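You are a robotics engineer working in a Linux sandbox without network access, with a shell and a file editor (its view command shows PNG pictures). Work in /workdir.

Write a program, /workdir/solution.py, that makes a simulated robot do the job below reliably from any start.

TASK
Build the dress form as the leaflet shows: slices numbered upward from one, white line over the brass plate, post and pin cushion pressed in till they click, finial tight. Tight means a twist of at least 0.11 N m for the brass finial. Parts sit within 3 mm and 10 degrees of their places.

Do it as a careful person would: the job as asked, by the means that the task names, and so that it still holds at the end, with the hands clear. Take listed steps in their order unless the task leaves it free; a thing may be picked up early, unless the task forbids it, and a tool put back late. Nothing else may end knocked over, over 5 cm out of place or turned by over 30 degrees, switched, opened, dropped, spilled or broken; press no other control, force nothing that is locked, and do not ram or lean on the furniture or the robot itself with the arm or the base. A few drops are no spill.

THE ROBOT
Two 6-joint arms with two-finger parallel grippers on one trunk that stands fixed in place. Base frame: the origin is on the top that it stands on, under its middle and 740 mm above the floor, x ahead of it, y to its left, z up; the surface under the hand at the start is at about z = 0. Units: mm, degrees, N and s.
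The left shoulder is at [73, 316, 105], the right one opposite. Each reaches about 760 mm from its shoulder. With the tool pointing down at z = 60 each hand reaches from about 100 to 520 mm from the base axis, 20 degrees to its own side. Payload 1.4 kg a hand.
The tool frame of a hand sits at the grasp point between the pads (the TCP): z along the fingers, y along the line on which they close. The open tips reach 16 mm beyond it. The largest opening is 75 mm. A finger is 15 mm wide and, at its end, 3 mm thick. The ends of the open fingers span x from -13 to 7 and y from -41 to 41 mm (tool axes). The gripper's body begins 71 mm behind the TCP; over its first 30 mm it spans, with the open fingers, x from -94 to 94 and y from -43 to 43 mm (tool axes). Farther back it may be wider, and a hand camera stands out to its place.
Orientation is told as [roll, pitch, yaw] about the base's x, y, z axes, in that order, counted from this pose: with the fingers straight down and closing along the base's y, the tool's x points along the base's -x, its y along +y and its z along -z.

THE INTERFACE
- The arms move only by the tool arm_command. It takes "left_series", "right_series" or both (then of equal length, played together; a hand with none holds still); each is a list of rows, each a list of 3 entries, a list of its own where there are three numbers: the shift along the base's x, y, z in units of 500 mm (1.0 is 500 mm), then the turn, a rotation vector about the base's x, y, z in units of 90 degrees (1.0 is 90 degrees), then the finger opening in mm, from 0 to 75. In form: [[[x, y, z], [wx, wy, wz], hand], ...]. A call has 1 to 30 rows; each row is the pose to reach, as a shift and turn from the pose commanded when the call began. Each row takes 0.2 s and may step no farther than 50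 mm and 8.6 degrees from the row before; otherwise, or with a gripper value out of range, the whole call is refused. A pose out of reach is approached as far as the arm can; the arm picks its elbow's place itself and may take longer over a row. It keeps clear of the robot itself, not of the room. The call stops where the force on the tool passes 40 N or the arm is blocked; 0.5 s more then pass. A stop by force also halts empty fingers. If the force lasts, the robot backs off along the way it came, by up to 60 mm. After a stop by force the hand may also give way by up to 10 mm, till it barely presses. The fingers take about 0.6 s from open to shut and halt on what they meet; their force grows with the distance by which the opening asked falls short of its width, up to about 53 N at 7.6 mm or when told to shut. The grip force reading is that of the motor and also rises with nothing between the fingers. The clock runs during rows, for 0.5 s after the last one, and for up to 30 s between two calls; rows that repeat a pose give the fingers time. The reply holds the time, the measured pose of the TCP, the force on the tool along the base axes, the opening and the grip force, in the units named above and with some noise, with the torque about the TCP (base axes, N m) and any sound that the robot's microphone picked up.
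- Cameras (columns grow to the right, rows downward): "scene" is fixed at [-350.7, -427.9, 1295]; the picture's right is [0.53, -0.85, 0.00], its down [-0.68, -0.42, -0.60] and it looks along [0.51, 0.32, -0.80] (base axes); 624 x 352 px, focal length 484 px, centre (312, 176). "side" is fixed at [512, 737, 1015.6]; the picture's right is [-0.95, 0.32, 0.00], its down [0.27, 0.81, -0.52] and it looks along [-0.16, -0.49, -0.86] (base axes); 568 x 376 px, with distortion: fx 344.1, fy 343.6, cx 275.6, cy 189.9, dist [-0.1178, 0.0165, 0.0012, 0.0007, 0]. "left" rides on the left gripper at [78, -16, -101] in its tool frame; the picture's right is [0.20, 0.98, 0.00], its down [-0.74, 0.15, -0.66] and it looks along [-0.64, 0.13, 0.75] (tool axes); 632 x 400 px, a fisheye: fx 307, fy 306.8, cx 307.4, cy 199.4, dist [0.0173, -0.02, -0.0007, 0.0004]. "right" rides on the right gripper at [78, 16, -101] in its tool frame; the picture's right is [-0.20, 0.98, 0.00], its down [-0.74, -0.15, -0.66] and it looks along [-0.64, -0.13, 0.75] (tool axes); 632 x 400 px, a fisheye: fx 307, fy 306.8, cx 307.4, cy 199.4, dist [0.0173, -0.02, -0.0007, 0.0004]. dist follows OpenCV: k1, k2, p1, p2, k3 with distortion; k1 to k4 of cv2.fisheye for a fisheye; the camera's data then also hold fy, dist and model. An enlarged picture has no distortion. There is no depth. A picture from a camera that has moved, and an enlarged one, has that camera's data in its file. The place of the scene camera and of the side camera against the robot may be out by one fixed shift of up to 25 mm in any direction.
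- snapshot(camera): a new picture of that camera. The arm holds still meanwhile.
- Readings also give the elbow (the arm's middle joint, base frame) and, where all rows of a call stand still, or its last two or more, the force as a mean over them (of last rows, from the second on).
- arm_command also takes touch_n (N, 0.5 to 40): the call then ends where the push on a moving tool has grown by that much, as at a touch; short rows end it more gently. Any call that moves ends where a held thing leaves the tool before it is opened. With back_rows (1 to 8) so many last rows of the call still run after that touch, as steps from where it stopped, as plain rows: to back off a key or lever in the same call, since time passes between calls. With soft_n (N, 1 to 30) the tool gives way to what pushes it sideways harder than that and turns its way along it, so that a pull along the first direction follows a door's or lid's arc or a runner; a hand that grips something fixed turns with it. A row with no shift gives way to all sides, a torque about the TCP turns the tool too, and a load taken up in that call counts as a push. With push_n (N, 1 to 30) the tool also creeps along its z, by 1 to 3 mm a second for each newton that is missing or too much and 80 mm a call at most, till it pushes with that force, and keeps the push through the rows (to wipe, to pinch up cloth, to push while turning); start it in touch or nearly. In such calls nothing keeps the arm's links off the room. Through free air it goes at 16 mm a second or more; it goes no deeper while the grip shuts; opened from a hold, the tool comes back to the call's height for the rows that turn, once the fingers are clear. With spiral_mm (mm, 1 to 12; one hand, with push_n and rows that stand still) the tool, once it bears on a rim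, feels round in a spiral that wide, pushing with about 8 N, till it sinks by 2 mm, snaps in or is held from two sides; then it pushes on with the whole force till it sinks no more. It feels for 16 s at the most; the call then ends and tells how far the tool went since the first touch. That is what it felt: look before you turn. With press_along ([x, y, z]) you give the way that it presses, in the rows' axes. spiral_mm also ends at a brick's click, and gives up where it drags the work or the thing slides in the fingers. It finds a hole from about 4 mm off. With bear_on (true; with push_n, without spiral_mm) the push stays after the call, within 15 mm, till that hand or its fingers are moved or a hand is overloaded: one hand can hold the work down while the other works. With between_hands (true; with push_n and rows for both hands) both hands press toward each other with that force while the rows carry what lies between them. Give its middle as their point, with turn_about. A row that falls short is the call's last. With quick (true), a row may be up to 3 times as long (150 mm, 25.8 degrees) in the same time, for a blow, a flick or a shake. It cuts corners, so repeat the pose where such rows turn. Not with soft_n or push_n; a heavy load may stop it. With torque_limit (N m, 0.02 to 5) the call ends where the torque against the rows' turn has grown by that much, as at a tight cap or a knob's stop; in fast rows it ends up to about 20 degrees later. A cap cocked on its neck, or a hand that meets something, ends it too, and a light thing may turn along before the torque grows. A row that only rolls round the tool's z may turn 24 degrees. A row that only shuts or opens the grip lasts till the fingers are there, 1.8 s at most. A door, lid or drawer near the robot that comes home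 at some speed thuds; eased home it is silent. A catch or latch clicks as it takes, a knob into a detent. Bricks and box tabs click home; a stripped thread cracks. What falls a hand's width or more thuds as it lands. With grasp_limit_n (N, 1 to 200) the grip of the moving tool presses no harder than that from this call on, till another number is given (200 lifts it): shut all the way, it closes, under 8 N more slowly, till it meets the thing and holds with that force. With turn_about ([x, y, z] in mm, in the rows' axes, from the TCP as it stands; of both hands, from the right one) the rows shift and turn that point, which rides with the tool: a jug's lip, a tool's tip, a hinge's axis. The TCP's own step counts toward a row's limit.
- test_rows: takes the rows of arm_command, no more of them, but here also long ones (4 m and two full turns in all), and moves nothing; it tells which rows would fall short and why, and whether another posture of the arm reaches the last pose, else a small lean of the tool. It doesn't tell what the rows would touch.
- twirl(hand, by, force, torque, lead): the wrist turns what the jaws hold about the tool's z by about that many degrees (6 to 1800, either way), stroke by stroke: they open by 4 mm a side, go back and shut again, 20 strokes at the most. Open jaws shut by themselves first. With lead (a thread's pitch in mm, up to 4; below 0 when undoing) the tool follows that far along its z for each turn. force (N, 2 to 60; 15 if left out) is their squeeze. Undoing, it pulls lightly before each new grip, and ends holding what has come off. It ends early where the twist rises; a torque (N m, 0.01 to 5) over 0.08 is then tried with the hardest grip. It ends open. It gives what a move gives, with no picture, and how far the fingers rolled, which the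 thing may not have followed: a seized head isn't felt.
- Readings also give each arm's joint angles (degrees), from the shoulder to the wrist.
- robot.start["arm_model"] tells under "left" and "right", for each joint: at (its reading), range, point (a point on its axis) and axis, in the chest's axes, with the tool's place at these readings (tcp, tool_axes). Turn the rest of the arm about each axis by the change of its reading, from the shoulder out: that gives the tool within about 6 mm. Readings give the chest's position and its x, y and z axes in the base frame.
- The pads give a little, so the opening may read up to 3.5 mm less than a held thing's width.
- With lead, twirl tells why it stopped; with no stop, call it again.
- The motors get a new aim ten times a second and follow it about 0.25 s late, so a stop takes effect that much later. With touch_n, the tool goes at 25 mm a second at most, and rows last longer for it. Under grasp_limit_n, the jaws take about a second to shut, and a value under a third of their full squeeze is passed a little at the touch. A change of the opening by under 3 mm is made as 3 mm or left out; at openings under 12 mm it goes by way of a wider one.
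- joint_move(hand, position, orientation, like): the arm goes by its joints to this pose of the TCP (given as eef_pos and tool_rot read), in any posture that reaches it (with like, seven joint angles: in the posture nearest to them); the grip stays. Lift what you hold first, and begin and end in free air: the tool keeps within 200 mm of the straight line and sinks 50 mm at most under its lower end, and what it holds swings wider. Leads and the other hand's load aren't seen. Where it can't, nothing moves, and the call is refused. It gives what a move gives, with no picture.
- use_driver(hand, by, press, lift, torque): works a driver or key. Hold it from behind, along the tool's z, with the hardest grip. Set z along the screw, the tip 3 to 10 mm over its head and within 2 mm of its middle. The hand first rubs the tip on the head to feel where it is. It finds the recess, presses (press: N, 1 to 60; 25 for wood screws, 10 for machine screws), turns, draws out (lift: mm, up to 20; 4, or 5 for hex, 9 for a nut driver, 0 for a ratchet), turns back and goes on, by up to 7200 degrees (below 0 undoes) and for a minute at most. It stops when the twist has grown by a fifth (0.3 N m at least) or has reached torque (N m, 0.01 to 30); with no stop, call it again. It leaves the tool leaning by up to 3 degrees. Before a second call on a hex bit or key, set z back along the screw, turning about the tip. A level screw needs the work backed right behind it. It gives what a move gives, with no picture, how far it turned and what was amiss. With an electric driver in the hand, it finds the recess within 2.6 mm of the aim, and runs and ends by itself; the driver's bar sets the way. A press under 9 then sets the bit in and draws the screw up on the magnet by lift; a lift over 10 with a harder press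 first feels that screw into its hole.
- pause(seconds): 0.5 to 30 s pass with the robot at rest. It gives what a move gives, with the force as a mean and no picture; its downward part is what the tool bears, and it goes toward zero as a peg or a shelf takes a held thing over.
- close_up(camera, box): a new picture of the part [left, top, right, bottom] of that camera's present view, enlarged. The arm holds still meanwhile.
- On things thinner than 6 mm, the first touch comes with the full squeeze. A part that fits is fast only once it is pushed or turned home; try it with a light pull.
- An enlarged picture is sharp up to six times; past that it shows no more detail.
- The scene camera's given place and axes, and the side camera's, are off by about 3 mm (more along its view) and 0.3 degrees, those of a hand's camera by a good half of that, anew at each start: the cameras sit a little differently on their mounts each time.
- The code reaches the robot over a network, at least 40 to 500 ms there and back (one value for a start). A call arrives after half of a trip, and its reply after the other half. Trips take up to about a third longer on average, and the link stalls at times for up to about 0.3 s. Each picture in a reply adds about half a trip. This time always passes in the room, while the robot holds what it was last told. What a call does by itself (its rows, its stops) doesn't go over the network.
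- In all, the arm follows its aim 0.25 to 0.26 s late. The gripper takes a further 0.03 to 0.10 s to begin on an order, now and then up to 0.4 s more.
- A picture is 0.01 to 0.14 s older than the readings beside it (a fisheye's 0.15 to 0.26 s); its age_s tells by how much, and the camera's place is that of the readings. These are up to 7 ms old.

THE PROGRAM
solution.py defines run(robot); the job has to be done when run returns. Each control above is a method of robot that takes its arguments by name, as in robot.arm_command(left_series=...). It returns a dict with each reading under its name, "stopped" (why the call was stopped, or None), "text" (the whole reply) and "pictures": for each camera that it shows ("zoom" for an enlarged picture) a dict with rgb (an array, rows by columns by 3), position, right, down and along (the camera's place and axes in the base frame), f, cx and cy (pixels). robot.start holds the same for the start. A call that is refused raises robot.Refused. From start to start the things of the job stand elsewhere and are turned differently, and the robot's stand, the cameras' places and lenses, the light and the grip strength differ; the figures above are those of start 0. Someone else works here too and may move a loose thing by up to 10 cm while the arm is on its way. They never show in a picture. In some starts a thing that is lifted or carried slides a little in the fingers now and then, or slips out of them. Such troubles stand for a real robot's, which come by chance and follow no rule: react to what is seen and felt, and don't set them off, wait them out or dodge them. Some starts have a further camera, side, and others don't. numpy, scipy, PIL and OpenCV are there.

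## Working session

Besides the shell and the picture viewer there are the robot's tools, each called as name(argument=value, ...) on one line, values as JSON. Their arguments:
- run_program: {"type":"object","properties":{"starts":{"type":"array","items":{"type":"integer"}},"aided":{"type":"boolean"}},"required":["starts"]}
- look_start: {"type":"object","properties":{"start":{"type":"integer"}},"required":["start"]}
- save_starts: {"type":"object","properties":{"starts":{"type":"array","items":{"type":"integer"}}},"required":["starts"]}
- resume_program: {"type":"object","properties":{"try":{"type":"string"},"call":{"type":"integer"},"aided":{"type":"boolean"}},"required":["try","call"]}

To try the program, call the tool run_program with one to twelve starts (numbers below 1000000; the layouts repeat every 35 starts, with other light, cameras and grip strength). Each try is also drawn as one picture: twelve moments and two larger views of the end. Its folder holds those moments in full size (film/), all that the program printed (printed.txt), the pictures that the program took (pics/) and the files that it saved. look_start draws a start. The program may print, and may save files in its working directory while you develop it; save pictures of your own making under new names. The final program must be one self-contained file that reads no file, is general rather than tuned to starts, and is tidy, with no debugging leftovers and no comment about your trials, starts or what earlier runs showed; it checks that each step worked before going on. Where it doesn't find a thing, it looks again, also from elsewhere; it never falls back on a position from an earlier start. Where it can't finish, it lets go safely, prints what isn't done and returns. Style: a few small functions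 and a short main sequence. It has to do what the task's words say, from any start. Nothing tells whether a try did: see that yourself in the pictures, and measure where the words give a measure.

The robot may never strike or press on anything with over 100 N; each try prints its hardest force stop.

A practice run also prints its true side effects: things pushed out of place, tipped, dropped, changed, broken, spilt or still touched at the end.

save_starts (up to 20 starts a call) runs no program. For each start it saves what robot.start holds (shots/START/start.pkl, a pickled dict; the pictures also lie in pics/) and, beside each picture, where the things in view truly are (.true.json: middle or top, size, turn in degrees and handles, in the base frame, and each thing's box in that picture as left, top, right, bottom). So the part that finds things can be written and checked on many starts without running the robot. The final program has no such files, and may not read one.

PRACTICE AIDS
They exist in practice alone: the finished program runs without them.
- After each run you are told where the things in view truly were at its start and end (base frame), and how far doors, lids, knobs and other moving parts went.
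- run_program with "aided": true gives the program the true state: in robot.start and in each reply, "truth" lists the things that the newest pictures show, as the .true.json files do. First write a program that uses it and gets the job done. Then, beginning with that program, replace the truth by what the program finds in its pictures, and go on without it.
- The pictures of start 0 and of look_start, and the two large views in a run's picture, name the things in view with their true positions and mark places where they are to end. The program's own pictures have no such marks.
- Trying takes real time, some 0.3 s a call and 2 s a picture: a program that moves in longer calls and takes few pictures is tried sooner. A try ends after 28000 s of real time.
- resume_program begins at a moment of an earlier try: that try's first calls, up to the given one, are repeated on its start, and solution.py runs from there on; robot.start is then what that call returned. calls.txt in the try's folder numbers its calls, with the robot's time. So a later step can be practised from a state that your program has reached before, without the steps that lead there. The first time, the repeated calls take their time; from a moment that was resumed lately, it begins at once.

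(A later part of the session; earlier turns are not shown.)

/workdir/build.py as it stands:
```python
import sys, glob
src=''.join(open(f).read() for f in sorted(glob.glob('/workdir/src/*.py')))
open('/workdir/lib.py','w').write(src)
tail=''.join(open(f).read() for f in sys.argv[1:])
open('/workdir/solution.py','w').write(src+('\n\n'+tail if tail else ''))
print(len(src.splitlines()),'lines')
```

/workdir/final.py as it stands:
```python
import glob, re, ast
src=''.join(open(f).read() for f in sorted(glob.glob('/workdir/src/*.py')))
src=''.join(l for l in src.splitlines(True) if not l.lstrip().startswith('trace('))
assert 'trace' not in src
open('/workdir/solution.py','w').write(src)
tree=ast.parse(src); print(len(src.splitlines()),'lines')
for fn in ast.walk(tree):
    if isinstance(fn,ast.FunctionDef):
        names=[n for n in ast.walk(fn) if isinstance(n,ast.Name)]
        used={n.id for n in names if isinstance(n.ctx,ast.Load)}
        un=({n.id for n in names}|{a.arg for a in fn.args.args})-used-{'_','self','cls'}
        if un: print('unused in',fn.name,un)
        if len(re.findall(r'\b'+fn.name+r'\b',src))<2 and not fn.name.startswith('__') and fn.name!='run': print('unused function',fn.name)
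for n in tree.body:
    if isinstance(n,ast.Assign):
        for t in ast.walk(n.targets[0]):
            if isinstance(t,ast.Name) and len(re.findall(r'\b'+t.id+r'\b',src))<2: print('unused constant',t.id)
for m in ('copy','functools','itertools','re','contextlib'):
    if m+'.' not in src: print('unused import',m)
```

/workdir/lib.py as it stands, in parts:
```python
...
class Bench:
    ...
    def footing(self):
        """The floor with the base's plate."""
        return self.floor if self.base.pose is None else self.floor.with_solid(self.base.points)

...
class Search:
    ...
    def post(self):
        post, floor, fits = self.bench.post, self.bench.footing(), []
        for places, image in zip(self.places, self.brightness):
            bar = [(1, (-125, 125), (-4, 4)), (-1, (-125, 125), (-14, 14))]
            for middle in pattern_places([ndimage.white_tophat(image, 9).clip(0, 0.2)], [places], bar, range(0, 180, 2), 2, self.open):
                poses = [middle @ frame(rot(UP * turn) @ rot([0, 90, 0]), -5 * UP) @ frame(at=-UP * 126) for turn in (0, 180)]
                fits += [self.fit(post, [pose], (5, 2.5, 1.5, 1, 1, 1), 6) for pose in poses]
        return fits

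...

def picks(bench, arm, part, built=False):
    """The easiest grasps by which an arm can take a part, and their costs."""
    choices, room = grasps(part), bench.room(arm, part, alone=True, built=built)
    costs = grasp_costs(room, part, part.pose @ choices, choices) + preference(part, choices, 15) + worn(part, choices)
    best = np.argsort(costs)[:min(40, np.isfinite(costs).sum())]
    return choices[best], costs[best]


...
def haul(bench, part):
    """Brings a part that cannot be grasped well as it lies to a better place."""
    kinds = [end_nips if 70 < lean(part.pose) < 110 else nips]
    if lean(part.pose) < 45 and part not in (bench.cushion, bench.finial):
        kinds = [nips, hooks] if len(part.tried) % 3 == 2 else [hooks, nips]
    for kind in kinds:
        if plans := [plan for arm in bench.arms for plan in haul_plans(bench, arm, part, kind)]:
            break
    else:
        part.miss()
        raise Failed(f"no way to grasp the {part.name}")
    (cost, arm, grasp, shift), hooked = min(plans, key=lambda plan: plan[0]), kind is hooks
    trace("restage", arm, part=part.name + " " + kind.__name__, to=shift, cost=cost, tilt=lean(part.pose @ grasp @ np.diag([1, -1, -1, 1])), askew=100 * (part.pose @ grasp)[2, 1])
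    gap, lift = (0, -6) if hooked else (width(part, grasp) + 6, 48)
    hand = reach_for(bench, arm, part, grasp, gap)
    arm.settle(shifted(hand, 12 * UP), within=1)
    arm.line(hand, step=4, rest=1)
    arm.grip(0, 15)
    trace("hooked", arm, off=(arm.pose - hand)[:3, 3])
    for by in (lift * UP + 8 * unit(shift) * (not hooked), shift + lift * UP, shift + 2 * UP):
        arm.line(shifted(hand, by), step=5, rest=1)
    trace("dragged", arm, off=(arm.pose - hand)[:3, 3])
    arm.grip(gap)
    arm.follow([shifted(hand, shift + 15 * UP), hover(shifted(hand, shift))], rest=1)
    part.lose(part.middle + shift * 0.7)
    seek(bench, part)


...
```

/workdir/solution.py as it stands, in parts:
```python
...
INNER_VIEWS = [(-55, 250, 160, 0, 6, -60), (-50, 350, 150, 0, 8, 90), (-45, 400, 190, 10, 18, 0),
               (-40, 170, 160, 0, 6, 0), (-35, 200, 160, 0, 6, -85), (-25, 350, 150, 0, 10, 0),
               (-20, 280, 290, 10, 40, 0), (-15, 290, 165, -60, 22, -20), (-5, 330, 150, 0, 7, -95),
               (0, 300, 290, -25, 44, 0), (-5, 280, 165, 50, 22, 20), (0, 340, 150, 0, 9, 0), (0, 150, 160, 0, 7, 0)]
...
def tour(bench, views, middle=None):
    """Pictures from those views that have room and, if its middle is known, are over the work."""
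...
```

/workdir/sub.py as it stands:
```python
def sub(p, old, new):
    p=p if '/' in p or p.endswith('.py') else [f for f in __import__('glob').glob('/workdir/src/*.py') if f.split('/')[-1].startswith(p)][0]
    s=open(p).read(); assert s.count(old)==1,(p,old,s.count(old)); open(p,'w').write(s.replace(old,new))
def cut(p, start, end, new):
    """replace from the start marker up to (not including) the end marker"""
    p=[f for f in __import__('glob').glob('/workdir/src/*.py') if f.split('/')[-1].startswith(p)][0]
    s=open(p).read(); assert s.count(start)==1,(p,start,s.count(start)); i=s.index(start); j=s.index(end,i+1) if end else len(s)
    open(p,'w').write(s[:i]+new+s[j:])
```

```bash
cd /workdir && cat > e1.py <<'E'
from sub import *
sub('h_ufind','post, floor, fits = self.bench.post, self.bench.footing(), []','post, fits = self.bench.post, []')
sub('i_handle','(cost, arm, grasp, shift), hooked','(_, arm, grasp, shift), hooked')
sub('i_handle','to=shift, cost=cost, ','to=shift, ')
sub('i_handle','picks(bench, arm, part, built=False)\n        if not','picks(bench, arm, part)\n        if not')
sub('final.py',"assert 'trace' not in src\n","""assert 'trace' not in src
from wrap import wrap
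w=wrap(src); assert ast.dump(ast.parse(w))==ast.dump(ast.parse(src)); src=w
""")
E
python3 e1.py; cat > wrap.py <<'E'
import re
W=120
def options(line):
    stack=[]; out=[]; quote=False
    for i,c in enumerate(line):
        if c=='"': quote=not quote
        if quote: continue
        if c in '([{': stack.append(i)
        elif c in ')]}': stack and stack.pop()
        elif c==' ' and stack:
            rest=line[i+1:]
            kind=0 if re.match(r'for ',rest) else 1 if re.match(r'(if|else|and|or) ',rest) else 2 if line[i-1]==',' else 4 if re.match(r'[-+|&] ',rest) else None
            if kind is None or re.search(r'(lambda|for) [\w, ]*$',line[:i]): continue
            a,b=line[:i],' '*(stack[-1]+1)+rest
            if len(a)<=W and len(b)<=W: out.append((6*len(stack)+kind+stack[-1]/12+max(0,28-len(rest))/4+abs(len(a)-len(b))/60,a,b))
    return out
def wrap(src):
    res=[]
    for line in src.split('\n'):
        if len(line)>W and '"""' not in line and '#' not in line:
            o=options(line)
            m=re.match(r'( *(?:return |[\w, ]+ \+?= |if ))(.*?)(:?)$',line)
            if m and sum(map(line.count,'(['))==sum(map(line.count,')]')): o+=[(c-3,a,b) for c,a,b in options(f'{m[1]}({m[2]}){m[3]}')]
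            if o: res+=min(o)[1:]; continue
        res.append(line)
    return '\n'.join(res)
E
python3 final.py; awk 'length>120' solution.py; python3 build.py >/dev/null; python3 final.py > /dev/null; grep -v "^ *trace(" lib.py | diff - solution.py | grep '^>' | cut -c3- | sed -n 60,100p
```

```text
            self._free = ~self.cover([apply(hand, filled(solid, 15)) for solid in finger_solids(self.gap) + [PALM + 5 * UP]])
    spots, looks = cv2.SIFT_create(1200, contrastThreshold=0.015, enable_precise_upscale=True).detectAndCompute(grey, mask)
    poses = np.array([arm.true_pose(q, e) @ arm.mount(e) for e in np.vstack([errors, errors + 0.01 * np.eye(len(errors))])])
        rows += [[*(a + (b - a) * (i + 0.5) / count), *unit(b - a), *normal, *(normal if other is None else other), bright]
    """Evenly spread points on the model's edges that a picture shows: points, directions across and ahead, brighter side."""
            step = np.linalg.solve(slopes.T * weight @ slopes + firmness, slopes.T @ (weight * offsets) - firmness @ gone)
        poses = [shifted(turned(pose, by[3:], centre), by[:3]) for pose, centre, by in zip(poses, centres, step[:views].reshape(-1, 6))]
    """The shifted poses within a guess's spread that lay most of its edges on edges of the pictures, with their merits."""
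            angle, slopes = np.radians(2 * heading(picture.project(points + ahead) - at)), picture.project(points + np.eye(3)[:, None]) - at
            lines = picture.colours(at + np.tensordot(moves, slopes, 1), picture.lines(step * np.median(norm(slopes).max(0))))
    starts, fits = sorted((start for guess in guesses for start in likely_poses(guess, step)), key=lambda start: -start[0]), []
    """Like locate; where the model is not plainly there, it is also sought farther off and turned about the pivot's axes."""
    wide = [Guess(guess.model, turned(guess.pose, axes @ turn, guess.pivot[:3, 3]), guess.pictures, spread, guess.pivot) for turn in turns]
    tints: tuple = ()                 # its brightness, redness and yellowness against the boards; last, those of its underside
    sides = [edge([(9 * side, -20 - 4 * side, SLICE), (9 * side, -20 + 4 * side, SLICE)], bright=1, step=1) for side in (-1, 1)]
    outline = np.concatenate([(x, y, 0) + 25 * toward(90 * k + np.arange(0.0, 91, 15)) for k, (x, y) in enumerate(corners)])
    shape = [edge([a[k], b[k]], unit(np.cross(b[k] - a[k], UP)), face, step=6) for a, b in zip(ring, ring[1:]) for k, face in enumerate((-UP, UP))]
            turned_part("collar", [(15, 0.6), (15, 8.2), (14.2, 9)], 5, 4.2, UP * SOCKET, rests=(0, 90), tints=((0.05, 0, 0.47),)),
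            turned_part("stem", [(13, 0), (15, 4), (15, 12), (14, 16), (11.5, 19), (22, 25), (22, 30)], 27.5, 9, UP * (SOCKET + 9),
            turned_part("neck", [(14.2, 0.5), (14.2, 17), (13.2, 18)], 10, 8, UP * top, rests=(0, 90), tints=((0.27, -0.17, -0.14),)),
            turned_part("finial", [(12, 0), (12, 17.2), *dome(12.4, 17.2, 12.5)], 11, 7, UP * (top + 26), blind_hole=3.7,
            room = np.minimum(room, [Ground.distances(needed).at(arm.points_at(q)).min() / 1.5 for q in arm.joints_for(poses)])
    peaks = sorted(map(tuple, np.argwhere((best == ndimage.maximum_filter(best, reach)) & (best > 0))), key=lambda peak: -best[peak])
    for pose in pattern_places([overhead(pictures, places)[..., 1].clip(-0.15, 0.2)], [places], pattern, range(-44, 46, 2), 4):
    upward, steps = np.cross(across, normal), np.mean(np.percentile(sheet @ across, [1, 99])) + np.arange(-45, 46 + LEAFLET) - LEAFLET / 2
    strip = centre + (steps - centre @ across)[:, None, None] * across + (np.arange(10, 50, 3) - centre[2])[:, None] * upward / upward[2]
    turns = [rot(angle * unit(np.cross(uphill, UP))) @ rot(UP * yaw) @ rot([0, rest, 0]) for angle in leans for yaw in yaws]
    tone = np.median([tones(picture.colours(picture.project(points), picture.smoothed(1))) for picture in pictures], (0, 1))
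    return fit.score - 0.15 * max(0, unlike(bench, part, lean(fit.pose), tone) - 1.2) - 0.06 * (45 < lean(fit.pose) < 135)
        brass = self.pattern([self.layers[0][..., 2]], [(1, (-9, 9), (-28, 28)), (-1, (-18, 18), (-37, 37))], range(0, 180, 4), 4)
        poses = [pose @ flat((0, 0, PLATE - pose[2, 3]), turn) @ flat((42, 0, 0)) for pose in brass for turn in (0, 180)]
            for middle in pattern_places([ndimage.white_tophat(image, 9).clip(0, 0.2)], [places], bar, range(0, 180, 2), 2, self.open):
                poses = [middle @ frame(rot(UP * turn) @ rot([0, 90, 0]), -5 * UP) @ frame(at=-UP * 126) for turn in (0, 180)]
        marks = [(-1, (-5, 5), (-5, 5)), (0.7, (7, 18), (-2.5, 2.5)), (0.7, (-8, 8), (-25, -12)), (-0.4, (-16, 16), (-12, 14))]
            value, _, pose = self.fit(MARKS, postures(MARKS, pose[:3, 3], floor, 0, [heading(pose[:3, 0])]), (3, 3, 3, 3, 3, 5))
            angles = [rest for rest in rests if part.number or unlike(self.bench, part, rest, tone, np.array([0, 1, 1])) < 1.8]
            if angles and len(tried) < 20 and not self.taken(part, point) and all(norm(point - other) > 10 for other in tried):
                    fits.append(self.fit(part, postures(part, point, floor, rest, yaws), (7, 7, 1, 3, 3, 4 if len(yaws) > 1 else 0.1), 3))
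            if self.found.get(part, 0) < self.ENOUGH + 0.1 and (part.number and part not in self.found or len(part.rests) > 1):
    ways = np.array(list(itertools.product(range(0, 360, 12), range(-10, 51, 10), (170, 220, 280, 350, 430), (22, 38, 52))), float)
    hidden = (bench.stand().at(lines) > lines[..., 2] + 8).any(1) | (unit(body[norm(body - point) > 60][::3] - point) @ sights.T > np.cos(0.2)).any(0)
    costs = dislike(sights, distances) + 5 * hidden + 10 * unseen + strain(arm, poses) + 0.6 * (np.arange(len(poses)) > 0)
    fits = [locate(Guess(post, pose @ frame(at=UP * by), pictures, (3, 3, 3, 1, 1, 1), middle)) for by in range(-30, 31, 10)]
    tips = [locate(Guess(tip, fit.pose, pictures, (1, 1, 1, 0.1, 0.1, 0.1), frame(at=apply(fit.pose, UP * POST)))) for fit in fits]
    viewpoint(bench, arm, np.concatenate([around(end, 25) for end in ends]), lambda sights, distances: distances / 200 + 4 * (1 - sights[:, 2]))
    both_ways = [fit_post(post, turned(post.pose, UP * turn, apply(post.pose, UP * SHOULDER_AT / 2)), pictures) for turn in (0, 180)]
            if bench.room(arm, alone=True).margin(pose, arm.gap) > 0 and (middle is None or abs(pose[1, 3] - middle) < 520):
    pictures = bench.pictures = bench.pictures + tour(bench, INNER_VIEWS + bench.rng.normal(0, 3 * bool(bench.pictures), (1, 6)))
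    found = [pinch(*way, part.depth) for way in itertools.product([UP * (part.waist + up) for up in (0, 2)], azimuths, tilts)]
                margin[same] = np.minimum(margin[same], room.margin(hover(hands[same], by), opening(part, choices[same])))
    return np.where(margin > 0, 8 / np.maximum(margin, 1) + strain(room.arm, hands) + strain(room.arm, hover(hands, 70)).clip(0, 2) + 3 * askew ** 2, np.inf)
        cost = np.where(by_hole(part, choices), 3 + np.abs(leaning - 42) / 10, cost) + np.maximum(wedge(part, choices), 0) ** 2 / 20
    fit = locate_widely(guess, turns, (5, 2, min(5, 2 * guess.spread[2]), 5, 5, 5), 0.45 if part.name == "post" else 0.75)
    poses = turned(part.pose, np.outer(sorted(range(-90, 91, 5), key=abs), (part.pose @ inv(arm.held))[:3, 1]), part.middle)
    """Ways to leave a part: turn, height over the floor and dislike. An overturned slice is left to topple right side up."""
        return [((side * angle, 0, 0), 12, (angle - 60) / 3) for angle in (60, 65, 70, 75) for side in (1, -1)] + [((180, 0, 0), 0, 20)]
    """Poses in which a part may be left on a level, free place, and how much each one's place and stance are disliked."""
    level, room = Ground.distances(steps), Ground.distances(bench.things(part).with_solid(oval(1, SWEEP) + centre).heights > 0)
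        found.append((shifted(stance, spots[good] + height * UP), 40 / np.minimum(around[good], 80), np.full(good.sum(), dislike)))
        return map(np.concatenate, zip(*(easiest(arm, floor, half, choices, costs) for half in np.array_split(poses, 2))))
        spins = flat(np.zeros(3), np.add.outer([90, 270], -heading(choices[:, :3, 1])).reshape(-1, 1) * (not part.number))
        after = wishes[aim] + grasp_costs(bench.room(builder, part, alone=True, built=built), part, poses[near[best]] @ wanted[aim], wanted[aim])
    azimuth, tilt, spin = np.array(list(itertools.product(radial + np.arange(-90, 91, 10), range(30, 63, 4), (-55, -30, 0, 30, 55)))).T[..., None]
    return np.array([pinch(part.middle, *way) for way in ways]), np.array([abs(tilt) / 20 - depth / 2 for _, tilt, depth in ways])
    """Ways to bring a part into the open, dragged by its hole or carried just over the table: cost, arm, grasp and shift."""
    gains = np.abs(norm(part.middle + shifts - arm.foot) - 380) / 15 + 40 / (5 + around[:, -1]) + np.ptp(floor[:, -1], axis=1) / 4
    """Brings the other arm's camera to where it sees a point from beside the working hand; anew asks for another side."""
    if not set_right(picture, Guess(arm.load, arm.pose @ arm.held, [picture.without(arm.hulls, 1)], (3, 3, 3, 0.3, 0.3, 0.3)), 1.5):
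        return Guess(target, found, [picture.without(hiding, 2) for picture in pictures], (*spread, 0.1, 0.1, 0.3), frame(at=point))
    (pose, found), met = fit_together(guesses, [guess.pose for guess in guesses], [0.01, 3, 3][:len(pictures)], 2.5 + 2 * (part is bench.post))
    arm.follow([shifted(turned(hand, UP * 2.5 * np.sin(np.radians(a / 2)), axis), 3 * toward(a)) for a in range(0, 720, 45)] + [hand])
    fit = locate_widely(Guess(base, base.pose, [picture], (6, 6, 1.5, 0.2, 0.2, 3)), np.outer(range(-24, 25, 6), UP), (12, 12, 0.8, 0.2, 0.2, 3))
            viewpoint(bench, arm, around(pose[:3, 3], 40), lambda sights, distances: distances / 200 + 2 * norm(sights - wished))
            distance, early = norm((part.points - bench.base.pose[:3, 3])[:, :2]).min(), part in (bench.cushion, bench.post)
            if distance > SWEEP and (early or distance > 250 or any(len(picks(bench, arm, part, True)[0]) for arm in bench.arms)):
    choices = np.array([pinch(UP * base.waist, azimuth, tilt, base.depth) for azimuth in range(0, 360, 90) for tilt in (0, 10, 20)])
    cost = np.where(room.margin(np.concatenate([sweep, hover(sweep)]), 50) > 0, 0, np.inf).max(0) + strain(arm, sweep.reshape(-1, 4, 4)).reshape(8, -1).max(0)
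    arm.play(arm.joints_for(np.array([turned(hand, UP * angle, base.pose[:3, 3]) for angle in np.linspace(0, by, 20)])), rest=1)
    costs = sum(strain(room.arm, shifted(hands, UP * up).reshape(-1, 4, 4)) for up in (18, -12)).reshape(hands.shape[:2])
            if costs[i, k] < 9 and room.margin([shifted(hands[i, k], UP * up) for up in (18, 4 if by_hole(part, choices[i]) else -8)], opening(part, choices[i])).min() >= 4:
        costs = placing_costs(bench, room, part, choices).min(1) + preference(part, choices, 10 if part is bench.cushion else 40)
    """Takes the load over its seat, in the way that suits the grasp. Returns its place at that height, in the base's frame."""
    choices = np.array([pinch(UP * (POST - below), azimuth, tilt, 9) for azimuth in range(0, 360, 90) for tilt in (10, 15, 20, 25) for below in (55, 65)])
    cost = strain(arm, hands) + strain(arm, backed(hands, 30)) + np.abs(choices[:, 2, 2] + 1) * 10 + np.abs(wrap(heading(-hands[:, :3, 0]) - radial)) / 30
    viewpoint(bench, arm, around(point, 25), lambda sights, distances: distances / 250 + 2 * np.abs(sights[:, 2] - 0.65))
    fit = locate(guess) if seated else locate_widely(guess, itertools.product((0, 12, -12), (0, 12, -12), (0,)), (3, 3, 5, 6, 6, 6))
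    return fit.pose if max(value, fit.score - 0.05) > 0.4 and abs((fit.pose - pose)[2, 3]) < (5 if seated else 12) else None
    fit = locate_widely(Guess(finial, flat(finial.pose[:3, 3]), [picture], (2, 2, 2, 0.3, 0.3, 0.1)), [(0, 0, 0)], (9, 9, 1, 0.3, 0.3, 0.1))
    below = locate(Guess(ring, flat([*fit.pose[:2, 3], ring.pose[2, 3]]), [picture.without([finial.points], 0.5)], (0.5, 0.5, 2, 0.3, 0.3, 0.1)))Traceback (most recent call last):
  File "/workdir/final.py", line 6, in <module>
    w=wrap(src); assert ast.dump(ast.parse(w))==ast.dump(ast.parse(src)); src=w
                                 ~~~~~~~~~^^^
    return compile(source, filename, mode, flags,
                   _feature_version=feature_version, optimize=optimize)
  File "<unknown>", line 1728
    pictures = (bench.pictures = bench.pictures
                ^^^^^^^^^^^^^^
SyntaxError: cannot assign to attribute here. Maybe you meant '==' instead of '='?
Traceback (most recent call last):
  File "/workdir/final.py", line 6, in <module>
    w=wrap(src); assert ast.dump(ast.parse(w))==ast.dump(ast.parse(src)); src=w
                                 ~~~~~~~~~^^^
SyntaxError: cannot assign to attribute here. Maybe you meant '==' instead of '='?
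```

```bash
cd /workdir && cat final.py && cat wrap.py && grep -n "pictures = bench.pictures" src/*.py && wc -l src/*.py
```

```text
import glob, re, ast
src=''.join(open(f).read() for f in sorted(glob.glob('/workdir/src/*.py')))
src=''.join(l for l in src.splitlines(True) if not l.lstrip().startswith('trace('))
assert 'trace' not in src
from wrap import wrap
w=wrap(src); assert ast.dump(ast.parse(w))==ast.dump(ast.parse(src)); src=w
open('/workdir/solution.py','w').write(src)
tree=ast.parse(src); print(len(src.splitlines()),'lines')
for fn in ast.walk(tree):
    if isinstance(fn,ast.FunctionDef):
        names=[n for n in ast.walk(fn) if isinstance(n,ast.Name)]
        used={n.id for n in names if isinstance(n.ctx,ast.Load)}
        un=({n.id for n in names}|{a.arg for a in fn.args.args})-used-{'_','self','cls'}
        if un: print('unused in',fn.name,un)
        if len(re.findall(r'\b'+fn.name+r'\b',src))<2 and not fn.name.startswith('__') and fn.name!='run': print('unused function',fn.name)
for n in tree.body:
    if isinstance(n,ast.Assign):
        for t in ast.walk(n.targets[0]):
            if isinstance(t,ast.Name) and len(re.findall(r'\b'+t.id+r'\b',src))<2: print('unused constant',t.id)
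for m in ('copy','functools','itertools','re','contextlib'):
    if m+'.' not in src: print('unused import',m)
import re
W=120
def options(line):
    stack=[]; out=[]; quote=False
    for i,c in enumerate(line):
        if c=='"': quote=not quote
        if quote: continue
        if c in '([{': stack.append(i)
        elif c in ')]}': stack and stack.pop()
        elif c==' ' and stack:
            rest=line[i+1:]
            kind=0 if re.match(r'for ',rest) else 1 if re.match(r'(if|else|and|or) ',rest) else 2 if line[i-1]==',' else 4 if re.match(r'[-+|&] ',rest) else None
            if kind is None or re.search(r'(lambda|for) [\w, ]*$',line[:i]): continue
            a,b=line[:i],' '*(stack[-1]+1)+rest
            if len(a)<=W and len(b)<=W: out.append((6*len(stack)+kind+stack[-1]/12+max(0,28-len(rest))/4+abs(len(a)-len(b))/60,a,b))
    return out
def wrap(src):
    res=[]
    for line in src.split('\n'):
        if len(line)>W and '"""' not in line and '#' not in line:
            o=options(line)
            m=re.match(r'( *(?:return |[\w, ]+ \+?= |if ))(.*?)(:?)$',line)
            if m and sum(map(line.count,'(['))==sum(map(line.count,')]')): o+=[(c-3,a,b) for c,a,b in options(f'{m[1]}({m[2]}){m[3]}')]
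            if o: res+=min(o)[1:]; continue
        res.append(line)
    return '\n'.join(res)
src/h_view.py:115:    pictures = bench.pictures = bench.pictures + tour(bench, INNER_VIEWS + bench.rng.normal(0, 3 * bool(bench.pictures), (1, 6)))
   193 src/a_geom.py
   113 src/b_pic.py
   367 src/c_arm.py
   132 src/d_cal.py
   206 src/e_fit.py
   174 src/f_things.py
    92 src/g_bench.py
   120 src/h_table.py
   179 src/h_ufind.py
   127 src/h_view.py
   381 src/i_handle.py
   480 src/j_job.py
    65 src/k_main.py
  2629 total
```

```bash
cd /workdir && sed -n 105,127p src/h_view.py && cat sub.py && cat mockdev.py && cat mockall.py
```

```text
        for pose in view_poses(arm, views):
            if bench.room(arm, alone=True).margin(pose, arm.gap) > 0 and (middle is None or abs(pose[1, 3] - middle) < 520):
                bench.move(arm, pose)
                pictures.append(arm.snapshot())
        bench.park(arm)
    return pictures


def survey(bench):
    """Calibrates the arms, maps the table and finds the kit."""
    pictures = bench.pictures = bench.pictures + tour(bench, INNER_VIEWS + bench.rng.normal(0, 3 * bool(bench.pictures), (1, 6)))
    points = calibrate(bench.arms, pictures)
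    leaflet = points[(points[:, 2] > 50) & (points[:, 0] > 480)]
    pictures += tour(bench, OUTER_VIEWS, np.median(leaflet[:, 1]) if len(leaflet) else 0)
    map_table(bench, pictures, calibrate(bench.arms, pictures))
    search = Search(bench, pictures, bench.centre, 560)
    search.take_stock()
    trace("stock", np.median(leaflet[:, 1]), **{thing.name: (round(value, 2), thing.middle.round(), round(lean(thing.pose))) for thing, value in search.found.items()})
    lying = [apply(part.pose, np.zeros(3)) for part in search.found if part.number and lean(part.pose) < 4]
    if len(lying) > 6:
        residue = np.array(lying) - bench.floor.at(np.array(lying))[:, None] * UP
        trace("residue", residue[:, 2].round(1))
        level(bench, pictures, residue[np.abs(residue[:, 2] - np.median(residue[:, 2])) < 4])
def sub(p, old, new):
    p=p if '/' in p or p.endswith('.py') else [f for f in __import__('glob').glob('/workdir/src/*.py') if f.split('/')[-1].startswith(p)][0]
    s=open(p).read(); assert s.count(old)==1,(p,old,s.count(old)); open(p,'w').write(s.replace(old,new))
def cut(p, start, end, new):
    """replace from the start marker up to (not including) the end marker"""
    p=[f for f in __import__('glob').glob('/workdir/src/*.py') if f.split('/')[-1].startswith(p)][0]
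    s=open(p).read(); assert s.count(start)==1,(p,start,s.count(start)); i=s.index(start); j=s.index(end,i+1) if end else len(s)
    open(p,'w').write(s[:i]+new+s[j:])
from mockall import *
k=int(sys.argv[1]); os.makedirs('/tmp/mock',exist_ok=True); os.chdir('/tmp/mock'); os.system('rm -f *')
r=Mock(pickle.load(open(f'/workdir/shots/{k}/start.pkl','rb')))
g={'__name__':'lib'}; exec(compile(open('/workdir/solution.py').read(),'/workdir/solution.py','exec'),g); fake(g,r)
ex=g['examine_post']; g['examine_post']=lambda b:None; g['merit']=lambda *a:1.0; g['survey']=survey=lambda bench:world(k,g,bench); g['STOP']=sys.argv[2]
g['run'](r); os.system('tail -n 4 trace.txt | cut -c1-200; cat crash.txt 2>/dev/null')
import sys,os,time,pickle,traceback
from mock import *
import devlib
def world(k,g,bench):
    b,_=devlib.mapped(k); F=pickle.load(open(f'/workdir/data/found{k}.pkl','rb'))
    for a,c in zip(bench.arms,b.arms): a.errors,a.stand=c.errors,c.stand
    bench.centre,bench.wood,bench.sheet=b.centre,b.wood,b.sheet; bench.floor,bench.fixed=g['Ground'](b.floor.heights),g['Ground'](b.fixed.heights)
    for p in bench.parts+[bench.base]: p.pose=F[p.name]
    if bench.post.pose[1,2]>0: bench.post.pose=turned(bench.post.pose,UP*180,bench.post.middle)
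def setup(k):
    os.makedirs(f'/tmp/mock{k}',exist_ok=True); os.chdir(f'/tmp/mock{k}')
    r=Mock(pickle.load(open(f'/workdir/shots/{k}/start.pkl','rb')))
    g={'__name__':'lib'}; exec(compile(open('/workdir/lib.py').read(),'/workdir/lib.py','exec'),g); fake(g,r)
    out=open('trace.txt','w'); notes=[]
    def trace(tag,what,**m):
        if tag in('restage','fetch','FAILED'): notes.append((tag,what,m)); print(tag,getattr(what,'name',what),m,file=out,flush=True)
        if tag=='FAILED': print(traceback.format_exc(),file=out,flush=True)
    g['trace']=trace; g['merit']=lambda *a:1.0; g['print']=lambda *a:notes.append(('print',' '.join(map(str,a)),0))
    st=g['stroke']; g['stroke']=lambda *a:(st(*a),True)[1]; fg=g['finial_gap']; g['finial_gap']=lambda *a:(fg(*a),2)[1]
    def seek(bench,part):
        if part.pose is None: part.pose=shifted(last[part.name],2*(part.hints[0][1]-apply(last[part.name],UP*part.height/2))*[1,1,0]); part.pose=g['grounded'](part,part.pose,bench.floor); part.hints=[]
    last={}; lose=g['Thing'].lose; g['Thing'].lose=lambda s,*h:(last.__setitem__(s.name,s.pose),lose(s,*h)); g['seek']=seek
    g['examine_post']=lambda b:None; g['survey']=lambda bench:world(k,g,bench)
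    return r,g,notes
if __name__=='__main__':
    for k in map(int,sys.argv[1:]):
        t=time.time(); r,g,notes=setup(k)
        try: g['run'](r)
        except Exception: traceback.print_exc(limit=-3)
        print(k,'calls',r.calls,f't{time.time()-t:.0f}','restaged:',[m['part'].replace('slice ','s') for tag,_,m in notes if tag=='restage'],
              'costly:',[(m['part'],round(m['cost'][0],1)) for tag,_,m in notes if tag=='fetch' and m['cost'][0]>7],sorted({w[:70] for tag,w,_ in notes if tag=='print'}),flush=True)
```

```bash
cd /workdir && export OMP_NUM_THREADS=1 OPENBLAS_NUM_THREADS=1 && cat > e1.py <<'EOF'
from sub import *
sub('h_view','''    pictures = bench.pictures = bench.pictures + tour(bench, INNER_VIEWS + bench.rng.normal(0, 3 * bool(bench.pictures), (1, 6)))
''','''    pictures = bench.pictures + tour(bench, INNER_VIEWS + bench.rng.normal(0, 3 * bool(bench.pictures), (1, 6)))
    bench.pictures = pictures
''')
EOF
python3 e1.py && python3 build.py && (timeout 500 python3 mockall.py 0 > /tmp/m0.txt 2>&1 & timeout 500 python3 mockall.py 3 > /tmp/m3.txt 2>&1; wait; cat /tmp/m0.txt /tmp/m3.txt); python3 final.py; awk 'length>120' solution.py | wc -l; awk 'length>140' solution.py | wc -l
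```

```text
2630 lines
0 calls 671 t132 restaged: ['s12', 'stem', 's1', 's5', 's6', 's7', 's8', 's10', 's11', 'neck'] costly: [('slice 11', np.float64(7.4))] ['The dress form is built.']
Traceback (most recent call last):
  File "/workdir/devlib.py", line 89, in mapped
    b,pics,P=bench_for(k); f=f'/workdir/data/map{k}.pkl'
             ~~~~~~~~~^^^
  File "/workdir/devlib.py", line 85, in bench_for
    arms,pics,P=load(k)
                ~~~~^^^
  File "/workdir/devlib.py", line 10, in load
    f=sorted(glob.glob(f'/workdir/runs/*_start{k}/survey.pkl'))[0]
      ~~~~~~~~~~~~~~~~~~~~~~~~~~~~~~~~~~~~~~~~~~~~~~~~~~~~~~~~~^^^
IndexError: list index out of range
3 calls 0 t0 restaged: [] costly: [] []
2675 lines
unused in onto_pin {'bench'}
unused in into_socket {'bench'}
unused in onto_tip {'bench'}
10
1
```

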